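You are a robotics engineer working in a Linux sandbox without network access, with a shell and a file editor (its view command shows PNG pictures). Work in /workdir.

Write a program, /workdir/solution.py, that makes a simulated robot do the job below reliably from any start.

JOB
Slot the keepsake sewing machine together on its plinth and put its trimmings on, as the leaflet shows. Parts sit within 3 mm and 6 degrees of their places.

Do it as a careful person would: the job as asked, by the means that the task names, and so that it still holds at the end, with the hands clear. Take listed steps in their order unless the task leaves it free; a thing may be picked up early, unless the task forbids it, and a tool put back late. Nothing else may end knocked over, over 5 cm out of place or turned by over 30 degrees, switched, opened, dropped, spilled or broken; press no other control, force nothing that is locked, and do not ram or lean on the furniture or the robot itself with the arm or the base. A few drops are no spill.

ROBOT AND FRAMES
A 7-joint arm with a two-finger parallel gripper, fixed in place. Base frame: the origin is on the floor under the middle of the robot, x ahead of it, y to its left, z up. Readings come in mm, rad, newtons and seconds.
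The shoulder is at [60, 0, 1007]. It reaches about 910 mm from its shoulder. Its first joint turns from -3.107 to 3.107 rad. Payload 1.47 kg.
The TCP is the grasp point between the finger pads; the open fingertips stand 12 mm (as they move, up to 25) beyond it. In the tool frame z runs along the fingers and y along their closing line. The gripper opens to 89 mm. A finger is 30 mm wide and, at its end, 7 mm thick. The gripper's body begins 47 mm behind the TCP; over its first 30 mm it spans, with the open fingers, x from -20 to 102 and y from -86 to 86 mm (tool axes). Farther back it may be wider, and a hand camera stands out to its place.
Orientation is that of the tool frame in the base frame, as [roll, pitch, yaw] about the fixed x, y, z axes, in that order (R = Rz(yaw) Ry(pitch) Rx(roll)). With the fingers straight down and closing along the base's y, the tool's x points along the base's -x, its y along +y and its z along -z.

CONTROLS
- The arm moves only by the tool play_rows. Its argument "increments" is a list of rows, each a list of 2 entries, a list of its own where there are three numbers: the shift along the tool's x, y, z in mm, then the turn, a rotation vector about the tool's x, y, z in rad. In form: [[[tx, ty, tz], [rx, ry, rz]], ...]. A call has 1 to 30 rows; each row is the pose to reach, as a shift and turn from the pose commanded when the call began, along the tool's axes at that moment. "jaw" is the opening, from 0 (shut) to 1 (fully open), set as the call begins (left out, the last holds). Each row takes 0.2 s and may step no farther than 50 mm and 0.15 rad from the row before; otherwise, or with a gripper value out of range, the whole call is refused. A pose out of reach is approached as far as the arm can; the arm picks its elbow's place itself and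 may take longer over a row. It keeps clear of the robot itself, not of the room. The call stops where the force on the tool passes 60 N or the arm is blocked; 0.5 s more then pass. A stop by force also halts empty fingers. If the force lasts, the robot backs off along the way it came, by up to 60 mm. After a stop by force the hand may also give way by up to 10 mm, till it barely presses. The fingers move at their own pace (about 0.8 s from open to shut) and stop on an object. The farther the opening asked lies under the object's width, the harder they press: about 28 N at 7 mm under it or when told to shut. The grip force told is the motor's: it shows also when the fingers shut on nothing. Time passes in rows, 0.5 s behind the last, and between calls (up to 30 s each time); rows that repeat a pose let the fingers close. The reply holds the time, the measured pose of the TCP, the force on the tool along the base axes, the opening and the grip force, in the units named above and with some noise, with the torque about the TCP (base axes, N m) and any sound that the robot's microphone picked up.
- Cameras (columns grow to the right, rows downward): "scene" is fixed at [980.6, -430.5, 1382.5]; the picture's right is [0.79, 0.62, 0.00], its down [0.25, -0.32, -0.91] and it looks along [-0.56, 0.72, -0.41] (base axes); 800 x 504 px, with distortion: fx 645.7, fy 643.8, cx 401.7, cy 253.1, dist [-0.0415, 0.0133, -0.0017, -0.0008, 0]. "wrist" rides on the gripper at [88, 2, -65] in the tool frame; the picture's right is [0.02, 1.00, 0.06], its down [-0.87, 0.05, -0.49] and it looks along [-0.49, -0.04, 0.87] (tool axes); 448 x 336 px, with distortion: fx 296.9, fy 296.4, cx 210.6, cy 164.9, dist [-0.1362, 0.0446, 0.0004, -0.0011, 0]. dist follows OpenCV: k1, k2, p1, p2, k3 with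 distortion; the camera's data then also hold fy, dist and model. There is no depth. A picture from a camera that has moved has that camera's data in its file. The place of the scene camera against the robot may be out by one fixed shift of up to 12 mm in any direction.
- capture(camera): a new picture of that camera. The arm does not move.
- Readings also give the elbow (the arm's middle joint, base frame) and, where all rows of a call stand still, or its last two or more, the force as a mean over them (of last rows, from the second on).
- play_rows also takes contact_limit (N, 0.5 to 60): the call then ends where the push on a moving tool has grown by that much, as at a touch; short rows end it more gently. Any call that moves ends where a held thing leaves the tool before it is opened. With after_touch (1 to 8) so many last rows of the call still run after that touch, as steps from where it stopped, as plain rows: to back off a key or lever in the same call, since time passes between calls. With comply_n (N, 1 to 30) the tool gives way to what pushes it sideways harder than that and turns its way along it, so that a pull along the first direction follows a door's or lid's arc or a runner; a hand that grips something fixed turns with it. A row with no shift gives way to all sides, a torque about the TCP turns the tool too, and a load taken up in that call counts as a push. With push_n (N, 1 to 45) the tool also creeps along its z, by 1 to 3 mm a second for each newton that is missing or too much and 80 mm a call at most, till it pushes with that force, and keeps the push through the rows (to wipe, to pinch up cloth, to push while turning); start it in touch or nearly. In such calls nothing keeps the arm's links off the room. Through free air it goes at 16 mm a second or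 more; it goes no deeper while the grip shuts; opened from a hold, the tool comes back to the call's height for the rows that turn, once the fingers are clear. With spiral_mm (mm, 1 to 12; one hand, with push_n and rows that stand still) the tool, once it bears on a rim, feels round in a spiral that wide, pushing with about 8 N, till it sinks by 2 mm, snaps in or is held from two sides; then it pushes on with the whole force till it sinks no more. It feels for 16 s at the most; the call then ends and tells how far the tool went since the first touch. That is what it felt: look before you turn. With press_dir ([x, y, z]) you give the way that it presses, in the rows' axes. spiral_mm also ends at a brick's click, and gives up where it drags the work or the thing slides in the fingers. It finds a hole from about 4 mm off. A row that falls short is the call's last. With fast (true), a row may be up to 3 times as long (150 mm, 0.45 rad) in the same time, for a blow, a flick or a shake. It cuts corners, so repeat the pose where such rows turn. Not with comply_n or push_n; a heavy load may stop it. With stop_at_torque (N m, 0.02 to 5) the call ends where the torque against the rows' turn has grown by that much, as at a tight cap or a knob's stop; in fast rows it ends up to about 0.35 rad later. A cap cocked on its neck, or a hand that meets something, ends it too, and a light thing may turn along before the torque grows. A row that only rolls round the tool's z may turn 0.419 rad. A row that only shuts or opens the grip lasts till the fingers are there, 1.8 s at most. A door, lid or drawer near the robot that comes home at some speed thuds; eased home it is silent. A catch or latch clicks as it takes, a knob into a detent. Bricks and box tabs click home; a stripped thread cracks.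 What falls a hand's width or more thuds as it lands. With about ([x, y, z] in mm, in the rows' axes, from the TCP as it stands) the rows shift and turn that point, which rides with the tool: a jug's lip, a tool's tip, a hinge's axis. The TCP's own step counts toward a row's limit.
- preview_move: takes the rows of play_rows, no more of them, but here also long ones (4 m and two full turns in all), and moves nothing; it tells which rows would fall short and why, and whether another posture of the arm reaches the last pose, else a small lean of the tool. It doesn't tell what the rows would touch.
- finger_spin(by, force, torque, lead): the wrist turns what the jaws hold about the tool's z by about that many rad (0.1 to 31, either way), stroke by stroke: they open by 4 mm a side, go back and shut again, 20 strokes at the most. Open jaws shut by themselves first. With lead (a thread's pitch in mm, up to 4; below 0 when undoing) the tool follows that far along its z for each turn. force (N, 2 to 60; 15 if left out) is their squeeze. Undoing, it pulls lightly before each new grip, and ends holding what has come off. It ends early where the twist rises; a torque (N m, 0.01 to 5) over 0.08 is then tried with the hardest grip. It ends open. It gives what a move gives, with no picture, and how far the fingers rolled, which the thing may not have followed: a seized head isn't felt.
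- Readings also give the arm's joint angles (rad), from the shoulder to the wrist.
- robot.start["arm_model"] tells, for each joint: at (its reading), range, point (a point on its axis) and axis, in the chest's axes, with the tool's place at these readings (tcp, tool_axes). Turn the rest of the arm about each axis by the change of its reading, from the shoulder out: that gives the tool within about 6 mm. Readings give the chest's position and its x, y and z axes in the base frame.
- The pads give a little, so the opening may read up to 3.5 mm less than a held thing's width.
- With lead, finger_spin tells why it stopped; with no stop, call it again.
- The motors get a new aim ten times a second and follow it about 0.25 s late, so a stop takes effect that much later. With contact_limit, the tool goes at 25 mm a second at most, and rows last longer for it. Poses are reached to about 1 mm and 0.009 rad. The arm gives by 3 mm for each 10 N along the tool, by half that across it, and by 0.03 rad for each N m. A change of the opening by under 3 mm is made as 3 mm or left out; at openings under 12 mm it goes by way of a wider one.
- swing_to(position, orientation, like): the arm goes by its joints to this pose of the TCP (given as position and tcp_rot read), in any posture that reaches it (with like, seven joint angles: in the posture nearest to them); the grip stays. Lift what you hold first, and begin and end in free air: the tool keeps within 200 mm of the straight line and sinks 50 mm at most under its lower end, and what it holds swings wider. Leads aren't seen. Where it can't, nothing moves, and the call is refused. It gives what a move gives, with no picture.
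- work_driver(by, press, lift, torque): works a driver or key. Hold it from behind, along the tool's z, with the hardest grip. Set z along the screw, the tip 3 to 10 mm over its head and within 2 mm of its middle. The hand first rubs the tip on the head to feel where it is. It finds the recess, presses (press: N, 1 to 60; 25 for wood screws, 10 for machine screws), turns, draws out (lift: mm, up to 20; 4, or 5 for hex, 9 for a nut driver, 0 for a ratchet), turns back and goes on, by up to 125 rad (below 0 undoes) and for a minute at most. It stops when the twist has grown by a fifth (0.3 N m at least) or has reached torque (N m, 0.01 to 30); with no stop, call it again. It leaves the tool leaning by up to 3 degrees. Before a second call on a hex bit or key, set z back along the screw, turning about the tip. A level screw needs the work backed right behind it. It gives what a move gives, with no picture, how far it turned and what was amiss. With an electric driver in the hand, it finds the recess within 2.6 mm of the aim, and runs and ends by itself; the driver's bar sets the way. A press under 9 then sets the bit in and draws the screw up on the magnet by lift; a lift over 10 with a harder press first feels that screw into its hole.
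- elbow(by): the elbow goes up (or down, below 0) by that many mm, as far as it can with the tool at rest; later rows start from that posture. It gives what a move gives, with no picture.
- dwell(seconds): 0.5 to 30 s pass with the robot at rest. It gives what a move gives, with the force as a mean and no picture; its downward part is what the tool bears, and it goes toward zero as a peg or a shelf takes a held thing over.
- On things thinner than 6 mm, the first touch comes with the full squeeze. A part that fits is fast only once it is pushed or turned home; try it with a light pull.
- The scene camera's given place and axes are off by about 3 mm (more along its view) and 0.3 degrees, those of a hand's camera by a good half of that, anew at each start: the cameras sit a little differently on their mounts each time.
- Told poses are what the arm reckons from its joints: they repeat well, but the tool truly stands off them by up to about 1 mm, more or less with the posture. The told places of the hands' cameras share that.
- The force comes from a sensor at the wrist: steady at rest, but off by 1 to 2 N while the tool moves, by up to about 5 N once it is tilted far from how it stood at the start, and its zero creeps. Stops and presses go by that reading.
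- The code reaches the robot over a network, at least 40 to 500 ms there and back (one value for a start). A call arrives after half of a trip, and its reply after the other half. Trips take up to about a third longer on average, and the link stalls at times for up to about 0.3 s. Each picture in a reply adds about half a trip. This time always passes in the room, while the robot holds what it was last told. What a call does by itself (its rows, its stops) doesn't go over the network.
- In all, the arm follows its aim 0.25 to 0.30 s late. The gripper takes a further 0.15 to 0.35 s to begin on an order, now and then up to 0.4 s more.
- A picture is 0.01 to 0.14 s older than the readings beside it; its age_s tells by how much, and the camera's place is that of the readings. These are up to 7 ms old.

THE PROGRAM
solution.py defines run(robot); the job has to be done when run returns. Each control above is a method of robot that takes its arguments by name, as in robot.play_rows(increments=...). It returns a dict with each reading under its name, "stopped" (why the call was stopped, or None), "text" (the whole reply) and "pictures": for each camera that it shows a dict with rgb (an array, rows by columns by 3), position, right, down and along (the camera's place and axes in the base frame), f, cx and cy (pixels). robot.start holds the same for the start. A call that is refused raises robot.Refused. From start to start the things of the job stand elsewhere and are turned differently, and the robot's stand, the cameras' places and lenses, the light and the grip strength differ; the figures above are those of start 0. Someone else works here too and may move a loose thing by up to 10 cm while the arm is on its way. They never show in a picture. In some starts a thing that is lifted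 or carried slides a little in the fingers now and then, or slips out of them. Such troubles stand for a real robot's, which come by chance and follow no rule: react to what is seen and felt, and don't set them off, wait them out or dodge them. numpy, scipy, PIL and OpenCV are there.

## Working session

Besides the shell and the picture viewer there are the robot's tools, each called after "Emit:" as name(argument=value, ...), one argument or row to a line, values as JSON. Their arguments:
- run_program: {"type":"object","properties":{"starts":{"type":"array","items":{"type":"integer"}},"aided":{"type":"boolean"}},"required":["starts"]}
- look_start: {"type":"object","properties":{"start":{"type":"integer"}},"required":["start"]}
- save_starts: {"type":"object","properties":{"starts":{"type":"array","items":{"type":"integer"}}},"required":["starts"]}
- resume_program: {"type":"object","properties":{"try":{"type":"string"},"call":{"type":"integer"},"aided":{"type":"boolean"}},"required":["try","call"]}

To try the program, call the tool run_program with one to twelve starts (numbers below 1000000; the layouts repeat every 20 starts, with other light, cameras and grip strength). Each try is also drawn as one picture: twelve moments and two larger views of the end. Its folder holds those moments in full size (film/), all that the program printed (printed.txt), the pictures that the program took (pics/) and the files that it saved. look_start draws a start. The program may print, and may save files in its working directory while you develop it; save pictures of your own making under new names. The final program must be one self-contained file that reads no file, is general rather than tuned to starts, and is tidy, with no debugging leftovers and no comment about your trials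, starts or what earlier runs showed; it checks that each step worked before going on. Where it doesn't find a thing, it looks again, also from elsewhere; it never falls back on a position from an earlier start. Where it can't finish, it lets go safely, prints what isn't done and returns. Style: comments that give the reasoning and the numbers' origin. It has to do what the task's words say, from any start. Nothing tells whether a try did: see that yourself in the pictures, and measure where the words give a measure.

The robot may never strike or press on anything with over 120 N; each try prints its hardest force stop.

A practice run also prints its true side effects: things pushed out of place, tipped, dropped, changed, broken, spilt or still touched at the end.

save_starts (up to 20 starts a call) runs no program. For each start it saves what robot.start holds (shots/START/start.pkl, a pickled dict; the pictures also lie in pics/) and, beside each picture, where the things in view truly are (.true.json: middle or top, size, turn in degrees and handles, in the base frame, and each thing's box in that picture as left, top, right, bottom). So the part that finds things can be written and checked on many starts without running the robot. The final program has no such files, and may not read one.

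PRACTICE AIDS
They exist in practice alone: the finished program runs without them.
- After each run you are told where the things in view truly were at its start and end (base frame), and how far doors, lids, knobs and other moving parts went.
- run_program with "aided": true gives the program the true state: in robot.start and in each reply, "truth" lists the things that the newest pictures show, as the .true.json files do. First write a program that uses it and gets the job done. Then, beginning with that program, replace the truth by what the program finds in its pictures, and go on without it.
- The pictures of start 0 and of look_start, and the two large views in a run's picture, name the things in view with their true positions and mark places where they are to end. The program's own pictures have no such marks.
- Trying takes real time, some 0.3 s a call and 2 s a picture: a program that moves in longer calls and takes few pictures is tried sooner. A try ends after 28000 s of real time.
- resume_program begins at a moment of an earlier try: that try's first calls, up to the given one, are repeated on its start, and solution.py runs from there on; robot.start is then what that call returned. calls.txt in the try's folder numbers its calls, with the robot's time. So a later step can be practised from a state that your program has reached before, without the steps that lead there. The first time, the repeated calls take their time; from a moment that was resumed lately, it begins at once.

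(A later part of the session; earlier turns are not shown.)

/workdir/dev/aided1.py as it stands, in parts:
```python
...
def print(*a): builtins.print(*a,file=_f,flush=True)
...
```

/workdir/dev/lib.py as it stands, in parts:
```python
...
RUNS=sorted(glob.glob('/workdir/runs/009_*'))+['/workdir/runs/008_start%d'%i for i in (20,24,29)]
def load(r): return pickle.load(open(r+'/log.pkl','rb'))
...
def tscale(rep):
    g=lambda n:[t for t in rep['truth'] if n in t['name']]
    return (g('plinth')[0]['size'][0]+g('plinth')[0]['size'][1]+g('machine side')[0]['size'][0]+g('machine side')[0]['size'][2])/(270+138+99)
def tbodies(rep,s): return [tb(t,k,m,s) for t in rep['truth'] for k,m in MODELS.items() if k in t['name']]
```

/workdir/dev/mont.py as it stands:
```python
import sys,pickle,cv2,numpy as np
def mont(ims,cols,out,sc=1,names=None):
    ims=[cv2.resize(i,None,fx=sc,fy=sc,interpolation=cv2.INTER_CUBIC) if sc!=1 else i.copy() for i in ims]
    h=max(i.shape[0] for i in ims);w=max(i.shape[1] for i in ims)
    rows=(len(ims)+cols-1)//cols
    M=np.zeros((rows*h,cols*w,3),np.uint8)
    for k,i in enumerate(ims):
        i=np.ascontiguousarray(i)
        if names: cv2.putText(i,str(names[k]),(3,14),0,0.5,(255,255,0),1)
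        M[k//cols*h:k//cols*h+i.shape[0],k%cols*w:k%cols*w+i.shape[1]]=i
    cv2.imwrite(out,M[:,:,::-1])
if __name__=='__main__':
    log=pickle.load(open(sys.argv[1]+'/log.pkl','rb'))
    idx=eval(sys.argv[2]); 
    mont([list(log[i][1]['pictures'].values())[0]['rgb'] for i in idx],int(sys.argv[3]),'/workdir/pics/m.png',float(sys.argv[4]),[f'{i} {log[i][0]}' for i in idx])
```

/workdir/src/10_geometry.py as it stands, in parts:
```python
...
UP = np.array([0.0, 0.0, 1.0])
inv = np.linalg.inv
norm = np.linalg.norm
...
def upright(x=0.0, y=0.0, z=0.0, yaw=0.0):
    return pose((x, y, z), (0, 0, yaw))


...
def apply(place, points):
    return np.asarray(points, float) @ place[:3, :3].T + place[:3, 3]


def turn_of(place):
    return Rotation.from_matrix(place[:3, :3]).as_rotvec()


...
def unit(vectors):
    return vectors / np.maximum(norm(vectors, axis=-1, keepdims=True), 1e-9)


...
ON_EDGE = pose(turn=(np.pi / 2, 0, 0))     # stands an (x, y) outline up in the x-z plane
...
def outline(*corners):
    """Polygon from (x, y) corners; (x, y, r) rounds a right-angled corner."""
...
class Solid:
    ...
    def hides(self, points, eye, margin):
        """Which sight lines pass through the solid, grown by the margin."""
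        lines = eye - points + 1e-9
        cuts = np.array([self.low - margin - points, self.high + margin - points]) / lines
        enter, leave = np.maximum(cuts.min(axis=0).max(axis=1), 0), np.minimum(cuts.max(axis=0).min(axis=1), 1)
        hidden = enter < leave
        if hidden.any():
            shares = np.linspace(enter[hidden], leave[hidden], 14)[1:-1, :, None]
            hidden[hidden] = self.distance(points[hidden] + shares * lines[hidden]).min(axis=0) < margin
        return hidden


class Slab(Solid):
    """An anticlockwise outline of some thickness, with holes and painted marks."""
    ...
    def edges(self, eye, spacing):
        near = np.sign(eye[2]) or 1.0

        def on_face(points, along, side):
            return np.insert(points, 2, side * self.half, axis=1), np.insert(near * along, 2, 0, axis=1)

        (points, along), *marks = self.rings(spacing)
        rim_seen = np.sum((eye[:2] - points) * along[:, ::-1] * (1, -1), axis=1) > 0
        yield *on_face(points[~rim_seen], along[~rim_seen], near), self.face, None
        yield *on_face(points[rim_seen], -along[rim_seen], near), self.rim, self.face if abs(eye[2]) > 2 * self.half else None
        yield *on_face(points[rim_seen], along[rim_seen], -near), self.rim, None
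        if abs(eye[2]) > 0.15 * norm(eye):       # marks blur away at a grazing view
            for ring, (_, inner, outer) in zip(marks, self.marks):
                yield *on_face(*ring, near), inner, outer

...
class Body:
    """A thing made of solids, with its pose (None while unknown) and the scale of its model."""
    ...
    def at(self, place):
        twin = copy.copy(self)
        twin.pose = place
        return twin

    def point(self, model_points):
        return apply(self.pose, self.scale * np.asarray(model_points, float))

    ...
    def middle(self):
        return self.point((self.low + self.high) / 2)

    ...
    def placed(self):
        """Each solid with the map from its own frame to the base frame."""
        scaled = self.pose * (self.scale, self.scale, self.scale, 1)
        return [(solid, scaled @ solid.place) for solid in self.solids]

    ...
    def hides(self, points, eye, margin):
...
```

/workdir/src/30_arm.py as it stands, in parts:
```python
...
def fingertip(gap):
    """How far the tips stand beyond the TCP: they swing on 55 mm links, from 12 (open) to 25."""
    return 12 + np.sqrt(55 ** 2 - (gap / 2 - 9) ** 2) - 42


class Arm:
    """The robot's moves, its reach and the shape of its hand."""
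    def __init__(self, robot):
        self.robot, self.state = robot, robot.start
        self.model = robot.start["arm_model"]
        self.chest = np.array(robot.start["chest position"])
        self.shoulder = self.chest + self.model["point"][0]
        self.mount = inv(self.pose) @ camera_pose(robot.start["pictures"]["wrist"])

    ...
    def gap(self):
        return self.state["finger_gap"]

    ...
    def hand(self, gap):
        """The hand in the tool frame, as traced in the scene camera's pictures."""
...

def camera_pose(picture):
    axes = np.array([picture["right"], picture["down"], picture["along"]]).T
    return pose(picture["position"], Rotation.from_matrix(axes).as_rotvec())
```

View /workdir/pics/m.png

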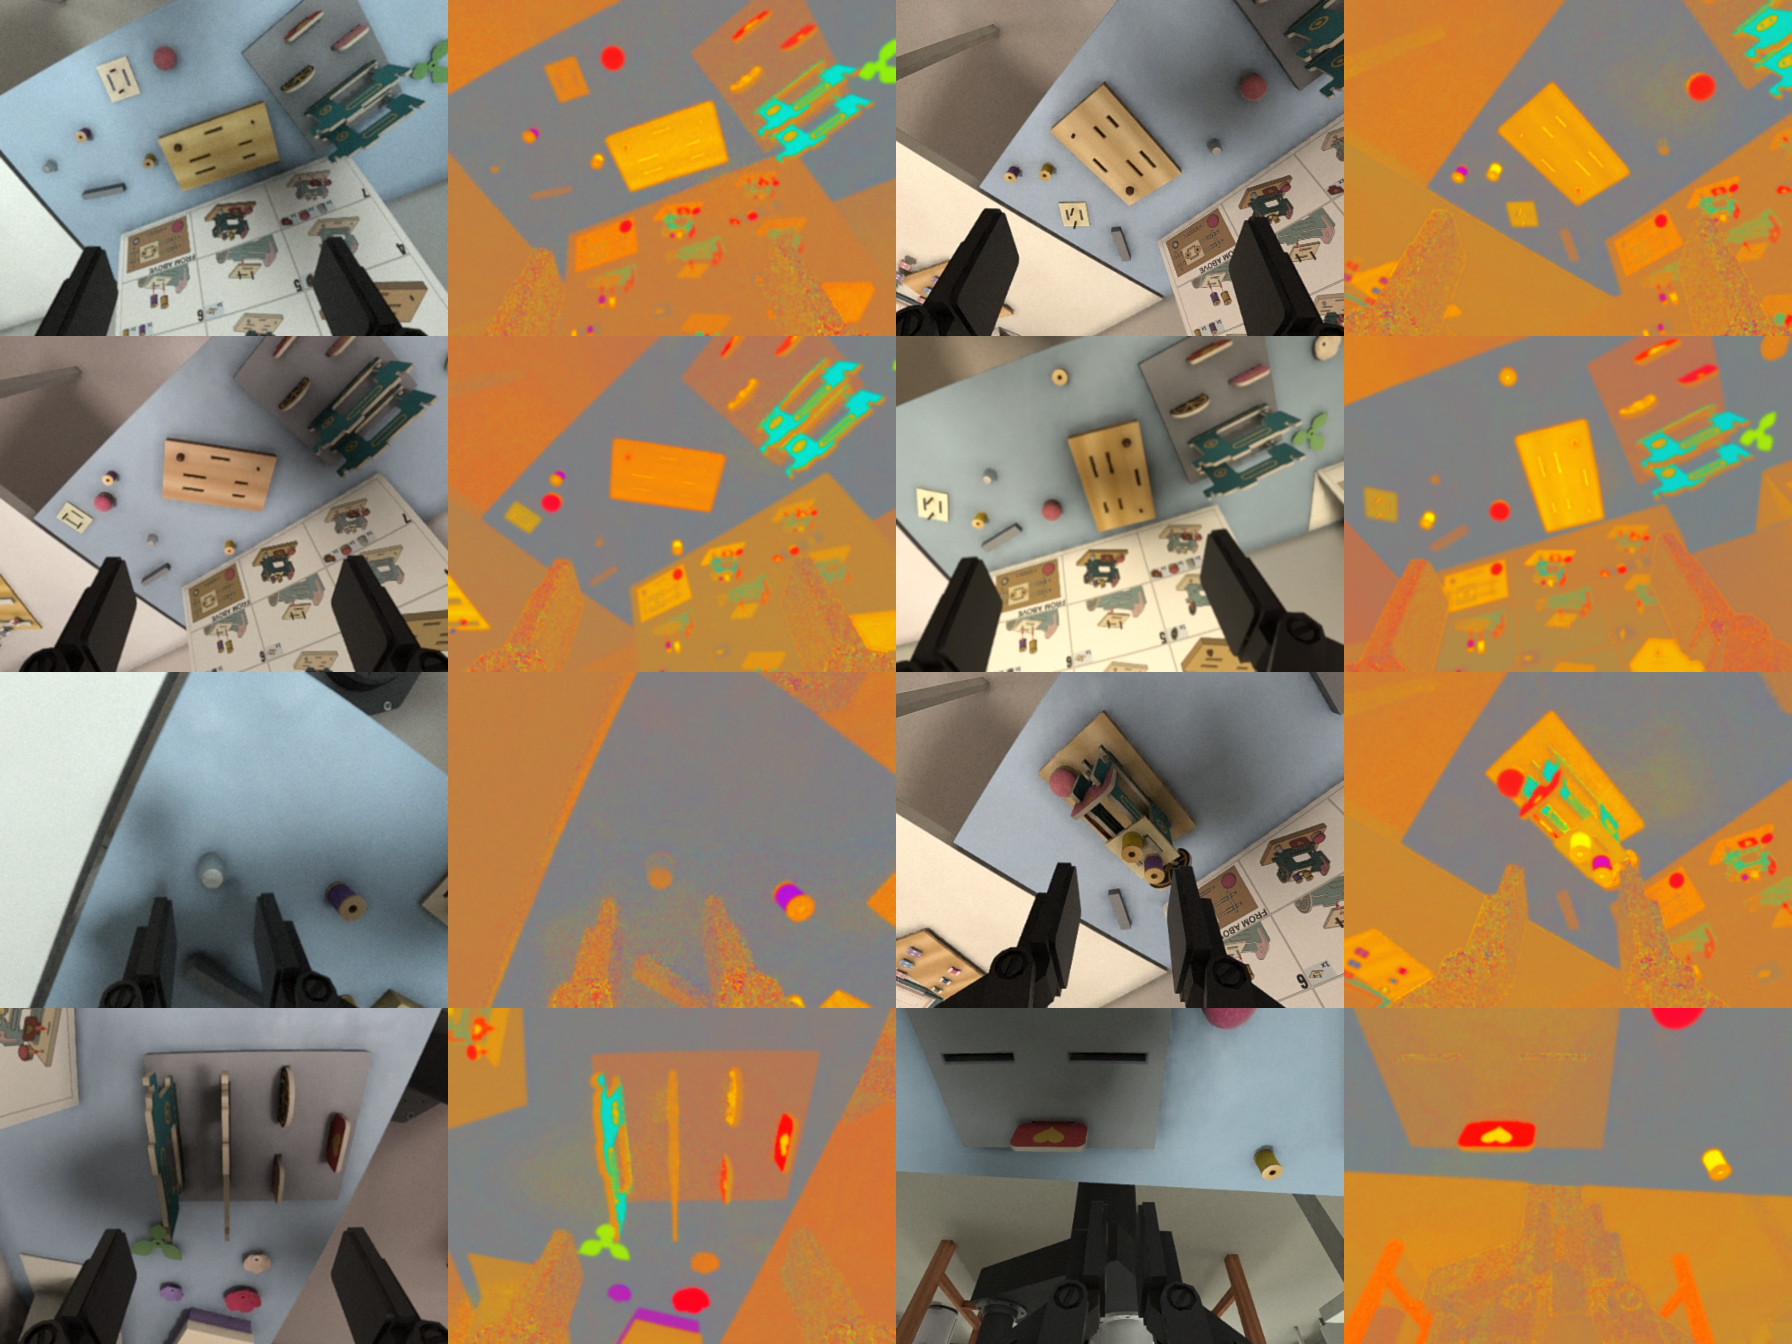

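```bash
cd /workdir && python - <<'E'
p='src/10_geometry.py'; s=open(p).read()
s=s.replace('''        if abs(eye[2]) > 0.15 * norm(eye):       # marks blur''','''        # Where the rim turns away from the eye, an edge runs across it.
        sides = np.roll(self.polygon, -1, axis=0) - self.polygon
        facing = (np.sum((eye[:2] - self.polygon) * sides[:, ::-1] * (1, -1), axis=1) > 0).astype(int)
        change = np.roll(facing, 1) - facing
        for level in (-0.5, 0, 0.5):
            yield np.insert(self.polygon[change != 0], 2, level * self.half, axis=1), np.outer(change[change != 0], UP), self.rim, None
        if abs(eye[2]) > 0.15 * norm(eye):       # marks blur''')
open(p,'w').write(s)
p='src/30_arm.py'; s=open(p).read()
a=s.index('\n\ndef camera_pose')
s=s[:a]+'\n'
open(p,'w').write(s)
E
cat > src/25_sight.py <<'E'
# ---------------------------------------------------------------------- sight

# Tints as (log R/G, log B/G), less that of the blue table: this takes out shadows and colour cast.
# Colours that are not listed (dark, black, walnut) are told by being darker than their surroundings.
TINTS = {"table": (0, 0), "wood": (0.28, -0.39), "beech": (0.28, -0.36), "cream": (0.17, -0.22), "teal": (-0.5, -0.06),
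         "gold": (0.25, -0.6), "pink": (0.52, -0.03), "plush": (0.6, 0.03), "red": (1.1, -0.1), "yellow": (0.33, -1.1),
         "purple": (0.35, 0.45), "grey": (0.09, -0.07), "silver": (0.065, -0.065), "paper": (0.12, -0.13)}
FLAT = (5, 5, 0.3, 0.003, 0.003, 0.1)        # leeway of a pose (shift, turn) for a thing that stands on a known level
FREE = (8, 8, 8, 0.25, 0.25, 0.25)
FIXED = (0, 0, 0, 0, 0, 0)


def camera_pose(picture):
    axes = np.array([picture["right"], picture["down"], picture["along"]]).T
    return pose(picture["position"], Rotation.from_matrix(axes).as_rotvec())


def tint_of(picture):
    logs = np.log(cv2.GaussianBlur(picture["rgb"].astype(np.float32), (0, 0), 0.7) + 6)
    return logs[..., ::2] - logs[..., 1:2], logs.mean(axis=2)


def compressed(tint):
    """Strong tints vary more than pale ones; on this scale all vary by about 0.3."""
    tint = np.asarray(tint, np.float32)
    return unit(tint) * np.arcsinh(norm(tint, axis=-1, keepdims=True) / 0.1)


def sample(image, pixels):
    pixels = pixels.astype(np.float32)
    return cv2.remap(image, pixels[..., 0], pixels[..., 1], cv2.INTER_LINEAR, borderMode=cv2.BORDER_REPLICATE)


class Camera:
    """What is learnt about a camera: the table's tint in it, and the error of its told pose."""

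    def __init__(self, picture):
        self.fix = np.eye(4)
        tint, brightness = tint_of(picture)
        tint = tint[brightness > np.log(70)]
        counts, *bins = np.histogram2d(*tint.T, bins=100, range=[(-0.5, 0.5)] * 2)
        counts = ndimage.gaussian_filter(counts, 1)
        peaks = np.argwhere((counts == ndimage.maximum_filter(counts, 5)) & (counts > 0.001 * len(tint)))
        bluest = max(bins[0][peaks] + 0.005, key=lambda peak: peak[1] - peak[0])
        self.table_tint = np.median(tint[norm(tint - bluest, axis=1) < 0.03], axis=0)


class View:
    """One picture, with the hand as it stood then."""

    def __init__(self, camera, picture, hand):
        self.camera, self.told, self.hand = camera, camera_pose(picture), hand
        self.focal, self.centre = np.array([picture["f"], picture["fy"]]), np.array([picture["cx"], picture["cy"]])
        self.lens = picture["dist"]
        tint, self.brightness = tint_of(picture)
        self.tint = compressed(tint - camera.table_tint)
        self.size = np.array(self.brightness.shape[::-1])
        # Edges are located in channels that are linear in RGB, where blur does not shift them.
        red, green, blue = cv2.split(cv2.GaussianBlur(picture["rgb"].astype(np.float32), (0, 0), 0.6))
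        self.channels = cv2.merge([(red + green + blue) / 3, 1.5 * (red - green), 1.5 * (blue - green)])
        self.maps = {}

    @property
    def pose(self):
        return self.told @ self.camera.fix

    @property
    def eye(self):
        return self.pose[:3, 3]

    def pixel_size(self, point):
        return norm(point - self.eye) / self.focal[0]

    def project(self, points):
        local = apply(inv(self.pose), points)
        x, y = np.moveaxis(np.clip(local[..., :2] / np.maximum(local[..., 2:], 1), -1.4, 1.4), -1, 0)
        k1, k2, p1, p2, k3 = self.lens
        r2 = x * x + y * y
        gain = 1 + r2 * (k1 + r2 * (k2 + r2 * k3))
        return self.centre + self.focal * np.stack([x * gain + 2 * p1 * x * y + p2 * (r2 + 2 * x * x),
                                                    y * gain + 2 * p2 * x * y + p1 * (r2 + 2 * y * y)], axis=-1)

    def frames(self, pixels):
        return np.all((pixels > 3) & (pixels < self.size - 4), axis=-1)

    def sees(self, points, things):
        seen = self.frames(self.project(points))
        for thing, margin in [(self.hand, 1.0)] + [(thing, -0.3) for thing in things]:
            seen[seen] = ~thing.hides(points[seen], self.eye, margin)
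        return seen

    def likeness(self, colour):
        """How well each pixel fits a colour, from 0 to 1."""
        if colour not in self.maps:
            if colour in TINTS:
                miss = np.sum((self.tint - compressed(TINTS[colour])) ** 2, axis=2) / 0.8 ** 2
                self.maps[colour] = 1 / (1 + miss) ** 2
            else:
                self.maps[colour] = 1 - np.exp(self.brightness - cv2.dilate(self.brightness, np.ones((13, 13))))
        return self.maps[colour]

    def edges(self, bodies, spacing):
        """Points on the bodies' edges, about `spacing` pixels apart, with directions and colours."""
        runs = []
        for body in bodies:
            step = 2 ** (round(2 * np.log2(spacing * self.pixel_size(body.middle))) / 2)
            for solid, place in body.placed():
                runs += [(apply(place, points), along @ place[:3, :3].T, np.tile([left, right or ""], (len(points), 1)))
                         for points, along, left, right in solid.edges(apply(inv(place), self.eye), step)]
        return [np.vstack(column) for column in zip(*runs)]

    def leftward(self, points, along):
        return unit(self.project(points + 0.1 * along) - self.project(points))[..., ::-1] * (1, -1)

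    def agreement(self, left, right, colours):
        """How well the picture shows each edge's two colours at pixels (edges x tries x 2) on its two sides."""
        own, other = np.ones((2, 2, *left.shape[:2]), np.float32)
        for side, (here, there) in enumerate([(left, right), (right, left)]):
            for colour in set(colours[:, side]) - {""}:
                rows = colours[:, side] == colour
                own[side, rows], other[side, rows] = (sample(self.likeness(colour), at[rows]) for at in (here, there))
        return np.clip((own - other).sum(axis=0) + 0.4 * own[0] * own[1], 0, 1)


class Matches:
    """The visible model edges in a view, each with the picture's edges that lie across it."""

    def __init__(self, view, bodies, others, reach):
        points, along, colours = view.edges(bodies, 3)
        seen = view.sees(points, [*bodies, *others])
        self.view, self.points = view, points[seen]
        self.pixels, self.normals = view.project(self.points), view.leftward(self.points, along[seen])
        self.offsets = self.weights = np.zeros((0, 1))
        if not seen.any():
            return
        steps = np.arange(-reach - 1.5, reach + 1.6, 0.5)
        normals = self.normals[:, None]
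        lines = self.pixels[:, None] + steps[:, None] * normals
        strips = [sample(view.channels, lines + k * normals[..., ::-1] * (1, -1)) for k in (-1, 0, 1)]
        profile = np.mean(strips, axis=0)
        across = norm(profile[:, 4:] + profile[:, 3:-1] - profile[:, 1:-3] - profile[:, :-4], axis=2) / 3
        aslant = norm(strips[2] - strips[0], axis=2)[:, 3:-3] / 2
        before, peak, after = across[:, :-2], across[:, 1:-1], across[:, 2:]
        self.offsets = steps[3:-3] + np.clip(0.25 * (after - before) / np.maximum(2 * peak - before - after, 1e-6), -0.25, 0.25)
        faint = 1.5 + 0.012 * profile[:, 3:-3, 0]         # slope of grain and of soft shadows, in grey levels a pixel
        strength = (peak >= before) * (peak > after) * peak ** 2 / (peak ** 2 + 3 * aslant ** 2 + faint ** 2)
        fitting = view.agreement(lines[:, 3:-3] + 1.8 * normals, lines[:, 3:-3] - 1.8 * normals, colours[seen])
        self.weights = strength * np.sqrt(fitting)

    def misses(self, points, blur):
        """For the points as they now lie: how far off the likeliest edge is, in pixels, and how sure that is."""
        gaps = self.offsets - np.sum((self.view.project(points) - self.pixels) * self.normals, axis=1)[:, None]
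        weights = self.weights * np.exp(-0.5 * (gaps / blur) ** 2)
        best = np.arange(len(gaps)), weights.argmax(axis=1)
        return gaps[best], weights[best]


def refine(bodies, views, others, leeway, growth=0.0, cameras=None, reach=5, axes=np.eye(3)):
    """Move the bodies as one till their edges meet the pictures' edges (robust Gauss-Newton).

    `leeway` (along `axes`), `growth` and the leeways in `cameras` are the expected errors of the
    bodies' pose, of their scale and of the cameras' poses.  `reach` is the first search width in pixels.
    """
    cameras = cameras or {}
    spread = np.concatenate([leeway, [growth], *cameras.values()])
    total = np.zeros(len(spread))
    for blur in (reach / 2, reach / 3, 1.2, 0.8):
        matches = [Matches(view, bodies, others, 2 * blur + 1) for view in views]
        in_model = [apply(inv(bodies[0].pose), m.points) / bodies[0].scale for m in matches]
        for _ in range(4):
            pivot = bodies[0].middle
            normal, pull = np.eye(len(spread)), -total
            for match, model_points in zip(matches, in_model):
                view, points = match.view, bodies[0].point(model_points)
                misses, weights = match.misses(points, blur)
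                nudged = view.project(points + 0.01 * np.eye(3)[:, None]) - view.project(points)
                slope = np.sum(nudged * match.normals, axis=2).T / 0.01
                columns = [slope @ axes, np.cross(points - pivot, slope) @ axes,
                           np.sum(slope * (points - bodies[0].pose[:3, 3]), axis=1, keepdims=True)]
                for camera in cameras:
                    frame = -view.pose[:3, :3] * (camera is view.camera)
                    columns += [slope @ frame, np.cross(points - view.eye, slope) @ frame]
                jacobian = np.hstack(columns) * spread
                weighted = jacobian.T * weights / blur ** 2
                normal, pull = normal + weighted @ jacobian, pull + weighted @ misses
            step = np.linalg.solve(normal, pull)
            total, step = total + step, step * spread
            motion = pose(pivot + axes @ step[:3], axes @ step[3:6]) @ pose(-pivot)
            for body in bodies:
                body.pose, body.scale = motion @ body.pose, body.scale * (1 + step[6])
            for camera, change in zip(cameras, step[7:].reshape(-1, 6)):
                camera.fix = camera.fix @ pose(change[:3], change[3:])


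def support(body, views, others):
    """The share of the body's visible edges that the pictures bear out; 0 if hardly any are visible."""
    matches = [Matches(view, [body], others, 2) for view in views]
    weights = np.concatenate([match.misses(match.points, 0.9)[1] for match in matches])
    return weights.sum() / (len(weights) + 10)

E
cat >> dev/lib.py <<'E'
class FakeRobot:
    def __init__(s,start): s.start=start
def mkviews(log):
    arm=Arm(FakeRobot(log[0][1])); D=dict(log)
    cams={'wrist':Camera(D['over1']['pictures']['wrist']),'scene':Camera(log[0][1]['pictures']['scene'])}
    cache={}
    def V(n):
        if n not in cache:
            rep=D[n]; arm.state=rep; k=list(rep['pictures'])[0]
            v=View(cams[k],rep['pictures'][k],arm.hand(round(arm.gap)).at(arm.pose)); v.rgb=rep['pictures'][k]['rgb']; v.rep=rep; v.name=n; cache[n]=v
        return cache[n]
    return arm,cams,V
def draw(view,bodies,others=(),z=2,crop=None):
    im=cv2.resize(view.rgb,None,fx=z,fy=z,interpolation=cv2.INTER_CUBIC)
    m=Matches(view,bodies,others,2); g,w=m.misses(m.points,.9)
    for p,ww in zip(m.pixels,w):
        cv2.circle(im,tuple(np.rint(((p+.5)*z-.5)*16).astype(int).tolist()),16,(int(255*(1-ww)),int(255*ww),0) if ww<.5 else (0,255,0),-1,cv2.LINE_AA,4)
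    if crop:
        c=(view.project(bodies[0].middle)*z); im=cv2.getRectSubPix(im,(crop,crop),tuple(np.rint(c).tolist()))
    return im
def rel(a,b): d=inv(a)@b; return np.r_[d[:3,3],np.degrees(turn_of(d))]
E
cat > dev/cal1.py <<'E'
from lib import *
ims=[];out={}
for r in RUNS:
    log=load(r); s=tscale(log[0][1]); arm,cams,V=mkviews(log)
    T=[b for b in tbodies(log[0][1],s) if b.name=='plinth'][0]
    p=T.at(T.pose.copy()); p.scale=.96
    views=[V(n) for n in('over0','over1','over2','cal0','cal1','cal2','cal3')]
    t=time.time()
    refine([p],views,[],(5,5,5,.003,.003,.1),.03)
    s0=support(p,views,[])
    refine([p],views,[],(5,5,5,.003,.003,.1),.03,{cams['wrist']:(2,2,2,.005,.005,.005)})
    print(r[-2:],'sup %.2f %.2f'%(s0,support(p,views,[])),'scale %.4f'%(p.scale-s),p.middle-T.middle,rel(T.pose,p.pose)[3:],'fix',rel(np.eye(4),cams['wrist'].fix),cams['wrist'].table_tint,cams['scene'].table_tint,'%.1f'%(time.time()-t))
    per=[]
    for v in views:
        q=p.at(p.pose.copy()); refine([q],[v],[],(5,5,0,0,0,.1)); per.append(q.middle[:2]-p.middle[:2])
    print('     ',np.array(per).ravel())
    out[r]=(p.pose,p.scale,cams['wrist'].fix)
    if len(ims)<4: ims+=[draw(V('cal0'),[p]),draw(V('cal2'),[p])]
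mont(ims,2,'../pics/m.png'); pickle.dump(out,open('cal.pkl','wb'))
E
cd dev && time python cal1.py
```

```text
23 sup 0.73 0.73 scale -0.0023 [-0.31 -1.78 -3.12] [0.13 0.02 0.58] fix [ 0.12  0.09 -0.    0.09 -0.11 -0.06] [-0.08  0.12] [-0.12  0.09] 0.2
      [0.   0.   0.   0.   0.01 0.   0.   0.   0.   0.   0.   0.   0.   0.  ]
25 sup 0.00 0.00 scale 0.0290 [ 0.    0.   -0.06] [ 0.  0. -0.] fix [0. 0. 0. 0. 0. 0.] [-0.03  0.04] [-0.06  0.01] 0.2
      [0. 0. 0. 0. 0. 0. 0. 0. 0. 0. 0. 0. 0. 0.]
26 sup 0.00 0.00 scale -0.0104 [0.   0.   0.02] [ 0.  0. -0.] fix [0. 0. 0. 0. 0. 0.] [-0.15  0.07] [-0.16  0.03] 0.2
      [0. 0. 0. 0. 0. 0. 0. 0. 0. 0. 0. 0. 0. 0.]
27 sup 0.00 0.00 scale 0.0014 [ 0.  0. -0.] [ 0.  0. -0.] fix [0. 0. 0. 0. 0. 0.] [-0.04  0.22] [-0.13  0.13] 0.2
      [0. 0. 0. 0. 0. 0. 0. 0. 0. 0. 0. 0. 0. 0.]
28 sup 0.00 0.00 scale -0.0203 [0.   0.   0.04] [ 0.  0. -0.] fix [0. 0. 0. 0. 0. 0.] [-0.11  0.08] [-0.    0.15] 0.2
      [0. 0. 0. 0. 0. 0. 0. 0. 0. 0. 0. 0. 0. 0.]
30 sup 0.00 0.00 scale -0.0104 [0.   0.   0.02] [0. 0. 0.] fix [0. 0. 0. 0. 0. 0.] [-0.03  0.08] [-0.15 -0.  ] 0.2
      [0. 0. 0. 0. 0. 0. 0. 0. 0. 0. 0. 0. 0. 0.]
31 sup 0.00 0.00 scale 0.0014 [ 0.  0. -0.] [ 0.  0. -0.] fix [0. 0. 0. 0. 0. 0.] [-0.09  0.09] [-0.09  0.06] 0.2
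      [0. 0. 0. 0. 0. 0. 0. 0. 0. 0. 0. 0. 0. 0.]
32 sup 0.00 0.00 scale 0.0172 [ 0.    0.   -0.03] [ 0.  0. -0.] fix [0. 0. 0. 0. 0. 0.] [-0.05  0.13] [-0.18  0.05] 0.2
      [0. 0. 0. 0. 0. 0. 0. 0. 0. 0. 0. 0. 0. 0.]
33 sup 0.00 0.00 scale -0.0222 [0.   0.   0.04] [ 0.  0. -0.] fix [0. 0. 0. 0. 0. 0.] [-0.04  0.03] [-0.05  0.06] 0.2
      [0. 0. 0. 0. 0. 0. 0. 0. 0. 0. 0. 0. 0. 0.]
34 sup 0.00 0.00 scale -0.0104 [0.   0.   0.02] [ 0.  0. -0.] fix [0. 0. 0. 0. 0. 0.] [-0.12  0.04] [-0.18  0.13] 0.2
      [0. 0. 0. 0. 0. 0. 0. 0. 0. 0. 0. 0. 0. 0.]
37 sup 0.00 0.00 scale -0.0183 [0.   0.   0.04] [0. 0. 0.] fix [0. 0. 0. 0. 0. 0.] [-0.04  0.14] [-0.08  0.12] 0.2
      [0. 0. 0. 0. 0. 0. 0. 0. 0. 0. 0. 0. 0. 0.]
41 sup 0.00 0.00 scale 0.0014 [ 0.  0. -0.] [0. 0. 0.] fix [0. 0. 0. 0. 0. 0.] [-0.03  0.09] [-0.16  0.03] 0.2
      [0. 0. 0. 0. 0. 0. 0. 0. 0. 0. 0. 0. 0. 0.]
20 sup 0.00 0.00 scale -0.0183 [0.   0.   0.04] [ 0.  0. -0.] fix [0. 0. 0. 0. 0. 0.] [-0.    0.02] [0.   0.06] 0.2
      [0. 0. 0. 0. 0. 0. 0. 0. 0. 0. 0. 0. 0. 0.]
24 sup 0.00 0.00 scale 0.0271 [ 0.    0.   -0.05] [0. 0. 0.] fix [0. 0. 0. 0. 0. 0.] [-0.04  0.14] [-0.12  0.13] 0.2
      [0. 0. 0. 0. 0. 0. 0. 0. 0. 0. 0. 0. 0. 0.]
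29 sup 0.00 0.00 scale -0.0045 [0.   0.   0.01] [ 0.  0. -0.] fix [0. 0. 0. 0. 0. 0.] [-0.05 -0.05] [-0.07 -0.  ] 0.2
      [0. 0. 0. 0. 0. 0. 0. 0. 0. 0. 0. 0. 0. 0.]
real	0m6.894s
user	0m6.692s
sys	0m0.391s
```

View /workdir/pics/m.png

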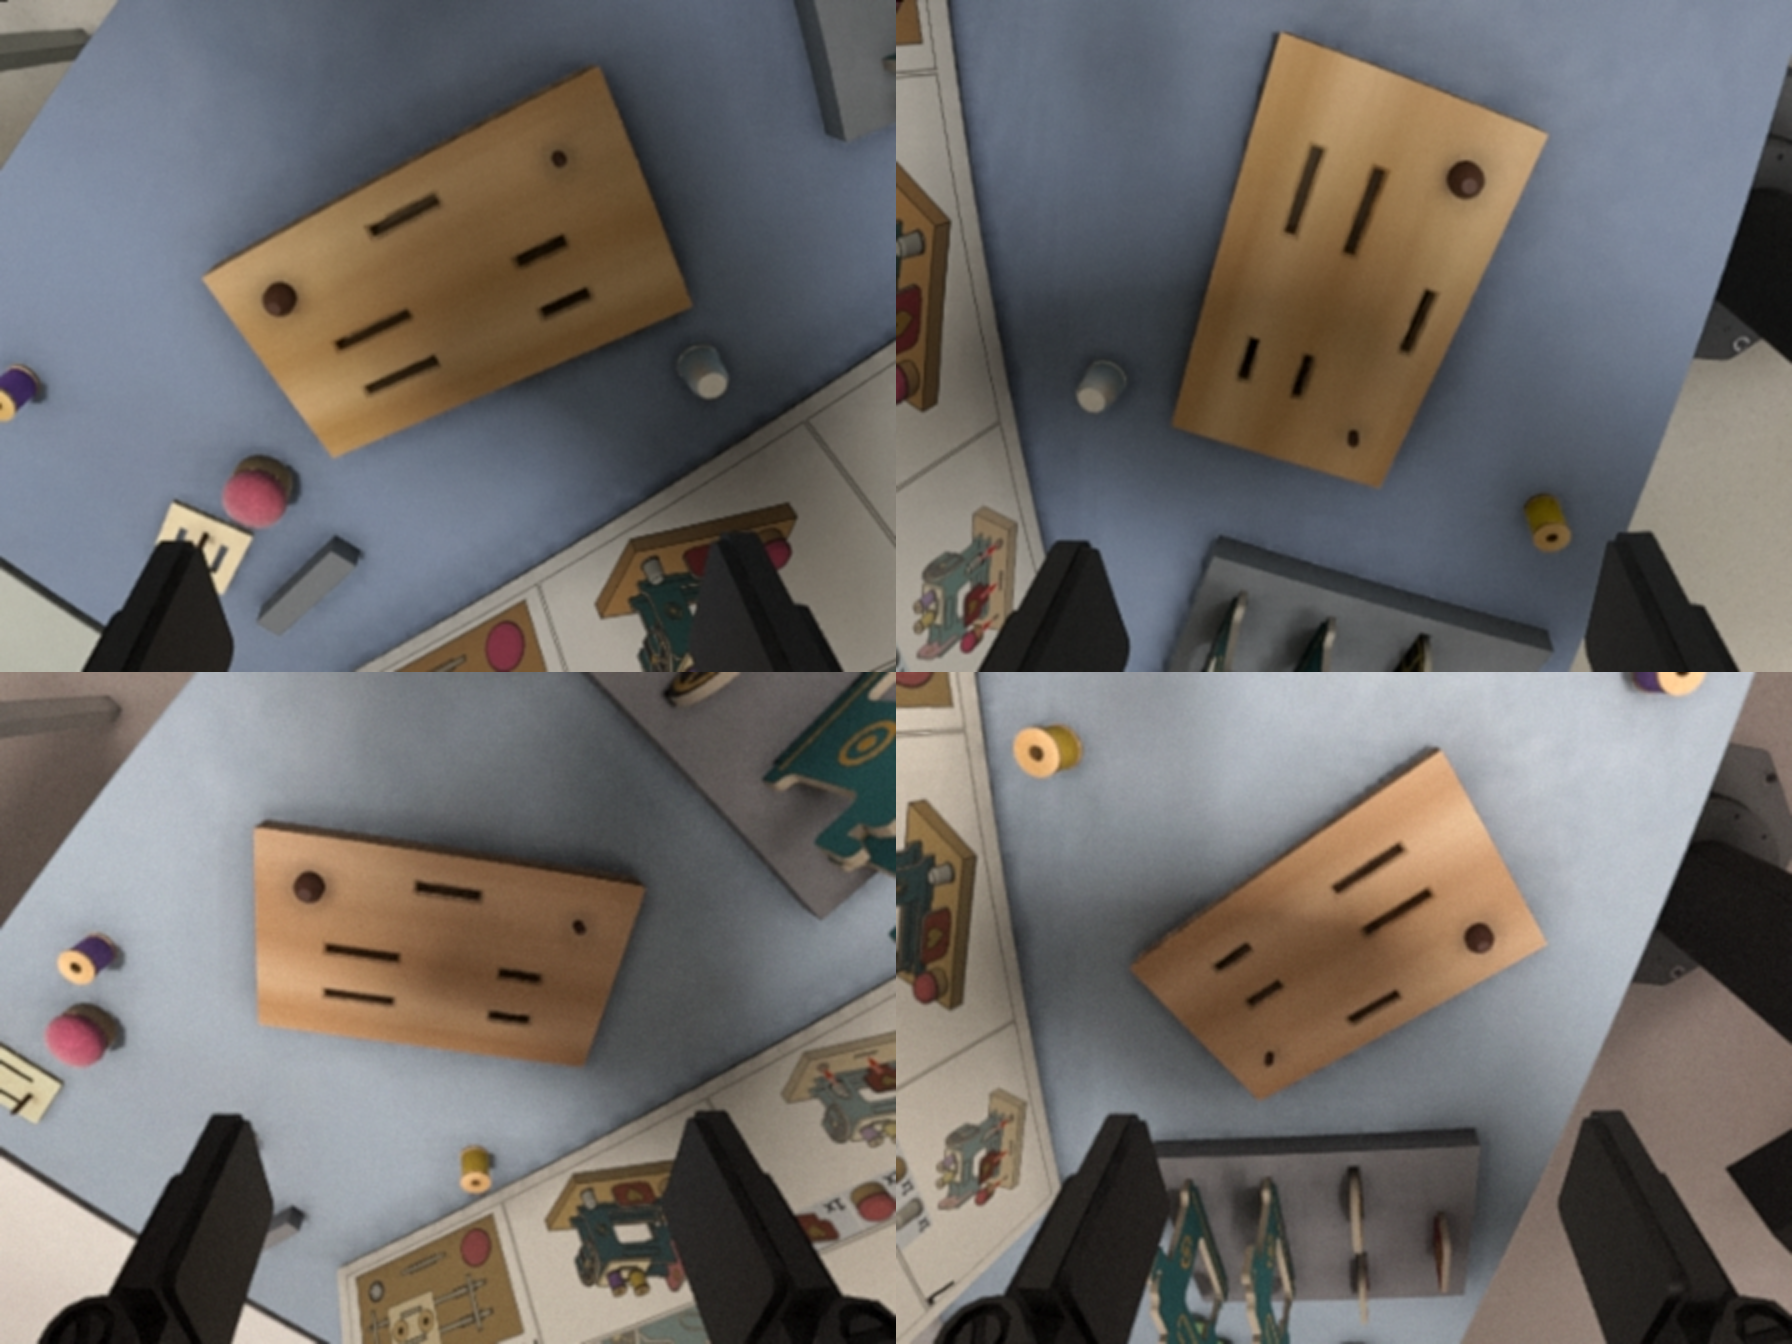

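```bash
cd /workdir && python - <<'E'
p='src/10_geometry.py'; s=open(p).read()
s=s.replace('''        """Which sight lines pass through the solid, grown by the margin."""
        lines = eye - points + 1e-9
''','''        """Which sight lines pass through the solid, grown by the margin."""
        lines = 0.85 * (eye - points) + 1e-9       # they end short of the camera's own housing
''')
open(p,'w').write(s)
E
cd dev && time python cal1.py
```

```text
23 sup 0.48 0.73 scale 0.0016 [-0.81  0.4  -1.7 ] [0.11 0.03 0.59] fix [ 2.   -1.39 -1.2  -0.15 -0.08 -0.04] [-0.08  0.12] [-0.12  0.09] 0.4
      [-0.18  0.09  0.04 -0.1  -0.08 -0.1  -0.09  0.02  0.13 -0.08 -0.17  0.25  0.   -0.07]
25 sup 0.64 0.70 scale -0.0016 [-0.21 -0.45 -1.19] [0.01 0.04 0.14] fix [ 0.57 -0.34 -0.22 -0.04  0.02  0.02] [-0.03  0.04] [-0.06  0.01] 0.3
      [-0.49  0.2   0.34 -0.33 -0.17 -0.01 -0.09  0.07  0.05  0.16 -0.2  -0.1   0.23 -0.08]
26 sup 0.54 0.72 scale 0.0060 [-1.21  1.77 -4.99] [-0.12  0.18  0.62] fix [ 1.41  0.52  2.47  0.44 -0.1  -0.32] [-0.15  0.07] [-0.16  0.03] 0.3
      [-0.77  0.8   0.53 -0.61 -0.14  0.13 -0.25  0.11  0.12 -0.06 -0.17  0.06  0.25 -0.05]
27 sup 0.59 0.62 scale -0.0020 [-0.28  0.43 -0.18] [0.31 0.05 0.18] fix [ 0.19 -0.98  2.19 -0.   -0.13 -0.02] [-0.04  0.22] [-0.13  0.13] 0.4
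      [-0.29  0.32 -0.03 -0.31 -0.1   0.13 -0.07 -0.15  0.13  0.03 -0.22 -0.11  0.07  0.26]
28 sup 0.68 0.75 scale 0.0017 [-0.88  0.22 -0.65] [0.24 0.04 0.48] fix [ 0.53 -0.93 -2.89 -0.33  0.01 -0.04] [-0.11  0.08] [-0.    0.15] 0.3
      [-0.23  0.1   0.06 -0.08 -0.07 -0.08 -0.13  0.11  0.14 -0.13 -0.16  0.27  0.07 -0.13]
30 sup 0.44 0.67 scale 0.0050 [ 0.33  0.25 -2.57] [ 0.23 -0.06 -0.06] fix [ 1.72 -0.7   0.16 -0.1   0.09 -0.15] [-0.03  0.08] [-0.15 -0.  ] 0.4
      [-0.77  0.14  0.7  -0.09 -0.5  -0.36 -0.24  0.14  0.23 -0.12 -0.01  0.13 -0.09 -0.03]
31 sup 0.60 0.67 scale -0.0045 [-1.   -0.05 -4.12] [0.04 0.35 0.26] fix [-0.37  0.51  3.16  0.3   0.18 -0.03] [-0.09  0.09] [-0.09  0.06] 0.4
      [ 0.41  0.87  0.09 -0.82  0.54  0.51 -0.11  0.29 -0.14 -0.09  0.22 -0.25  1.08 -1.22]
32 sup 0.46 0.72 scale -0.0004 [-0.43 -0.24 -0.99] [ 0.05  0.02 -0.16] fix [ 1.75  0.56  0.72  0.15  0.1  -0.13] [-0.05  0.13] [-0.18  0.05] 0.4
      [-0.19 -0.01  0.08 -0.03 -0.15 -0.03 -0.11  0.03  0.04 -0.06 -0.04 -0.01  0.12 -0.01]
33 sup 0.49 0.74 scale -0.0024 [-0.31 -0.54 -0.23] [-0.21 -0.06  0.13] fix [ 1.25 -0.02  3.58  0.06  0.1  -0.09] [-0.04  0.03] [-0.05  0.06] 0.4
      [ 0.01  0.04 -0.09 -0.13 -0.01  0.01 -0.02 -0.04  0.07 -0.    0.04  0.04 -0.04  0.02]
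34 sup 0.72 0.76 scale -0.0049 [-0.06 -0.33 -0.92] [-0.08  0.03  0.39] fix [-0.07  1.23 -1.37  0.13 -0.06 -0.1 ] [-0.12  0.04] [-0.18  0.13] 0.4
      [-0.06  0.24 -0.09 -0.28  0.03  0.22 -0.01 -0.1   0.08 -0.1   0.07  0.23 -0.16 -0.04]
37 sup 0.73 0.79 scale -0.0040 [ 0.71 -0.1  -0.01] [-0.21  0.   -0.14] fix [-0.17 -0.56 -0.85 -0.06  0.11 -0.17] [-0.04  0.14] [-0.08  0.12] 0.3
      [-0.21 -0.09  0.19  0.   -0.18 -0.1   0.03  0.07 -0.03 -0.03  0.07 -0.01 -0.05  0.01]
41 sup 0.71 0.76 scale -0.0015 [-0.6  -0.56 -0.77] [ 0.07 -0.04  0.21] fix [-0.9   0.74  3.37  0.21  0.24 -0.06] [-0.03  0.09] [-0.16  0.03] 0.3
      [ 0.03  0.19 -0.03 -0.26  0.02  0.01 -0.22  0.14  0.28 -0.23 -0.05  0.21 -0.01 -0.11]
20 sup 0.49 0.73 scale -0.0054 [ 0.11  0.17 -0.95] [ 0.49 -0.06  0.34] fix [-1.07  0.69  3.14 -0.04  0.08 -0.07] [-0.    0.02] [0.   0.06] 0.4
      [-0.14 -0.06  0.14  0.05 -0.05 -0.17  0.    0.   -0.01  0.03 -0.46 -0.08  0.11  0.04]
24 sup 0.50 0.70 scale 0.0021 [ 0.15 -0.8  -0.1 ] [-0.08 -0.14  0.15] fix [ 0.82  0.22  1.26  0.03  0.11 -0.1 ] [-0.04  0.14] [-0.12  0.13] 0.4
      [-0.4  -0.07  0.22 -0.09 -0.17 -0.07  0.04 -0.17  0.14  0.03 -0.6   0.63 -0.07  0.03]
29 sup 0.55 0.67 scale 0.0001 [ 0.49  0.76 -0.21] [-0.21  0.09  0.03] fix [ 0.61  0.44  3.61 -0.08 -0.04  0.11] [-0.05 -0.05] [-0.07 -0.  ] 0.4
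      [-0.12  0.02  0.05 -0.09 -0.11 -0.02 -0.06 -0.06  0.05  0.04 -0.05 -0.03  0.06  0.05]
real	0m10.934s
user	0m10.677s
sys	0m0.415s
```

View /workdir/pics/m.png

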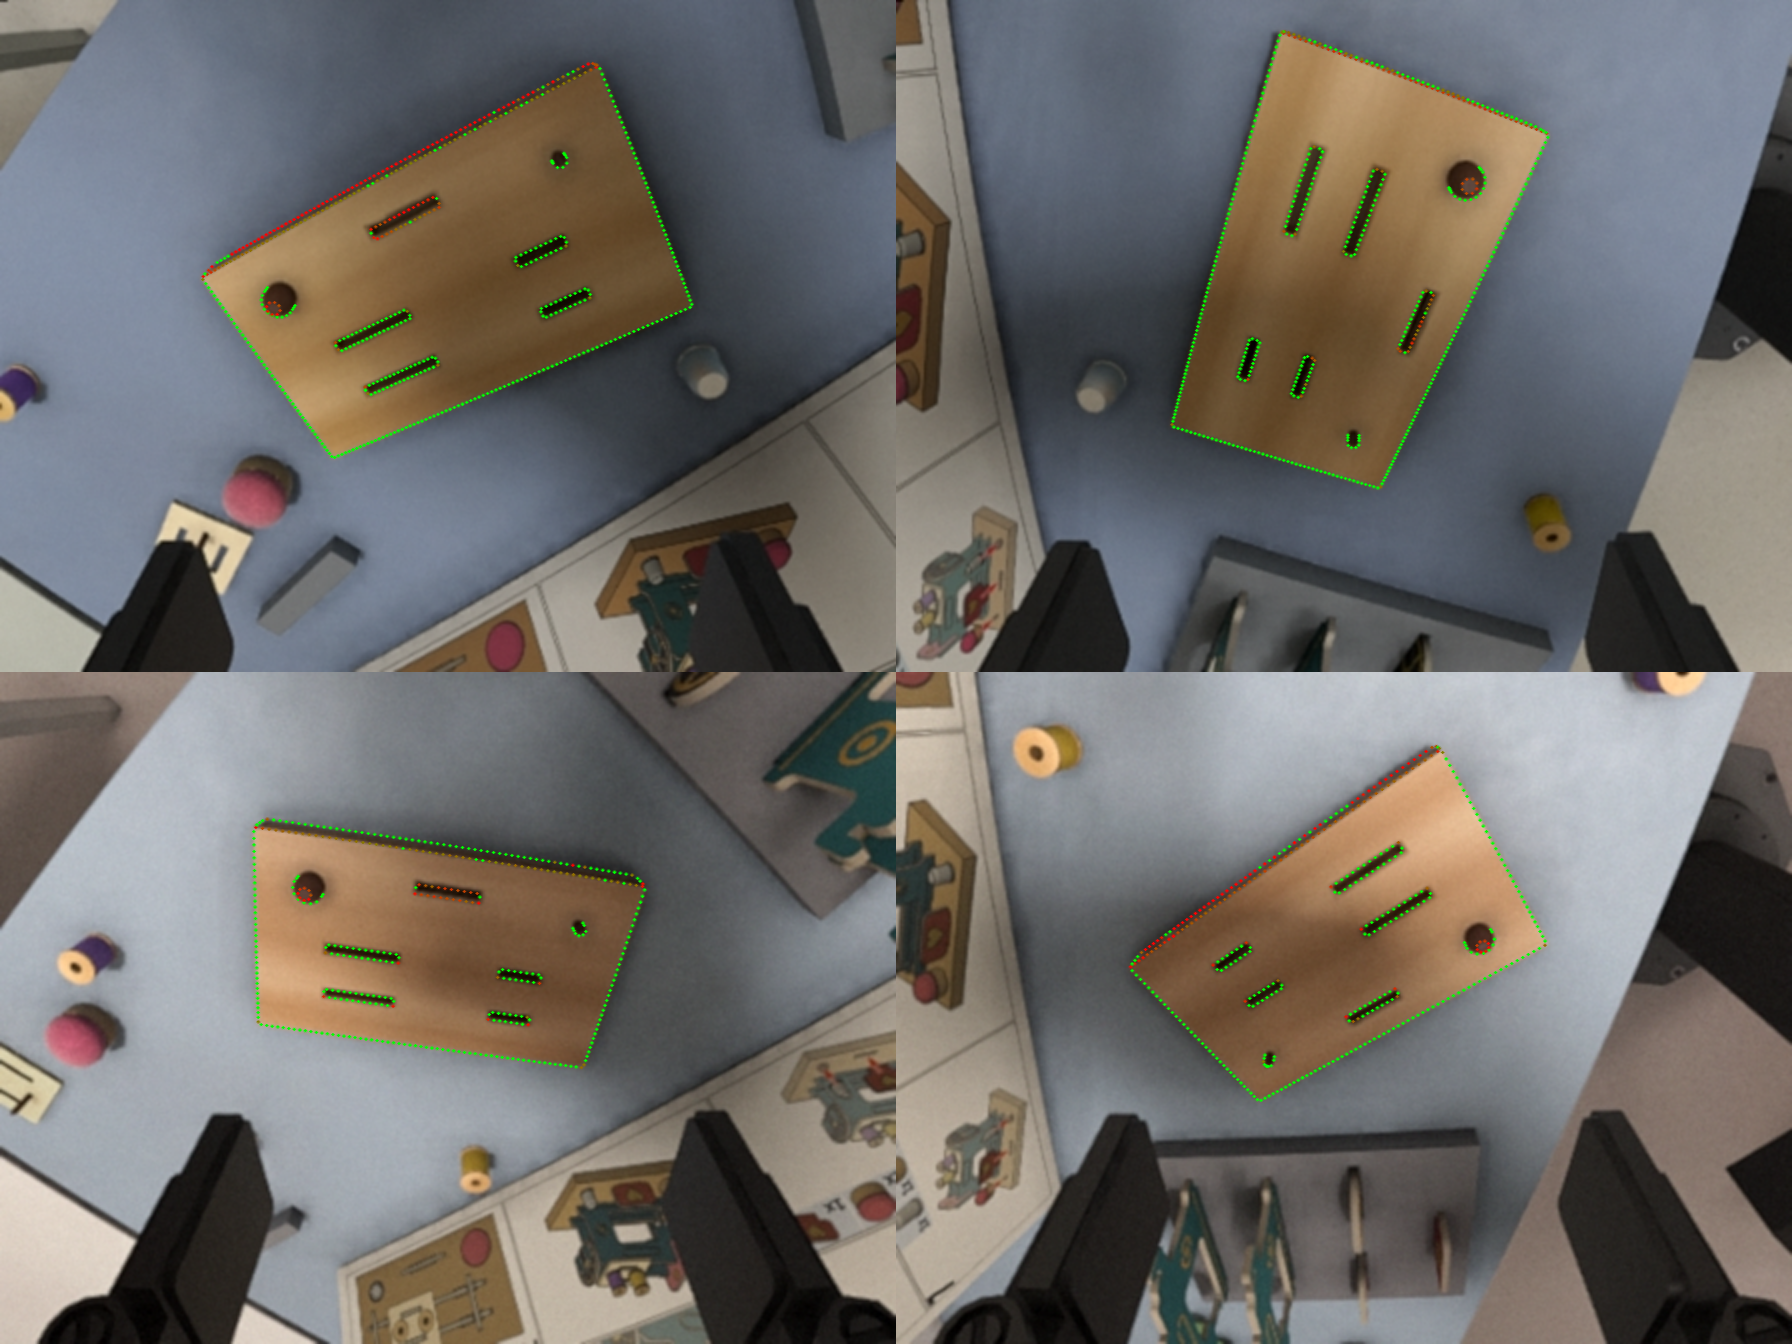

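```bash
cd /workdir/dev && cat > cal2.py <<'E'
from lib import *
ims=[]
for r in [RUNS[i] for i in (8,10,13)]:
    log=load(r); s=tscale(log[0][1]); arm,cams,V=mkviews(log)
    cams['wrist'].fix=pickle.load(open('cal.pkl','rb'))[r][2]
    for n in ('cal0','yellow spool pre'):
        v=V(n); gap=v.rep['finger_gap']; arm.state=v.rep; tip=fingertip(gap)
        for sg in (-1,1):
            pad=outline((-15,tip-38),(15,tip-38),(15,tip,4),(-15,tip,4))
            b=Body('pad',[Slab(pad,7,upright(y=sg*(gap/2+3.5))@ON_EDGE,'black')],arm.pose)
            P,A,C=v.edges([b],3); z=5
            im=cv2.resize((255*(v.rgb/255.)**.5).astype(np.uint8),None,fx=z,fy=z,interpolation=cv2.INTER_CUBIC)
            for p in v.project(P): cv2.circle(im,tuple(np.rint(((p+.5)*z-.5)*16).astype(int).tolist()),24,(255,0,0),-1,cv2.LINE_AA,4)
            c=v.project(b.middle)*z
            ims.append(cv2.getRectSubPix(im,(450,520),(float(c[0]),336*z-260.)))
mont(ims,4,'../pics/m.png')
E
python cal2.py
```

```text
(no output)
```

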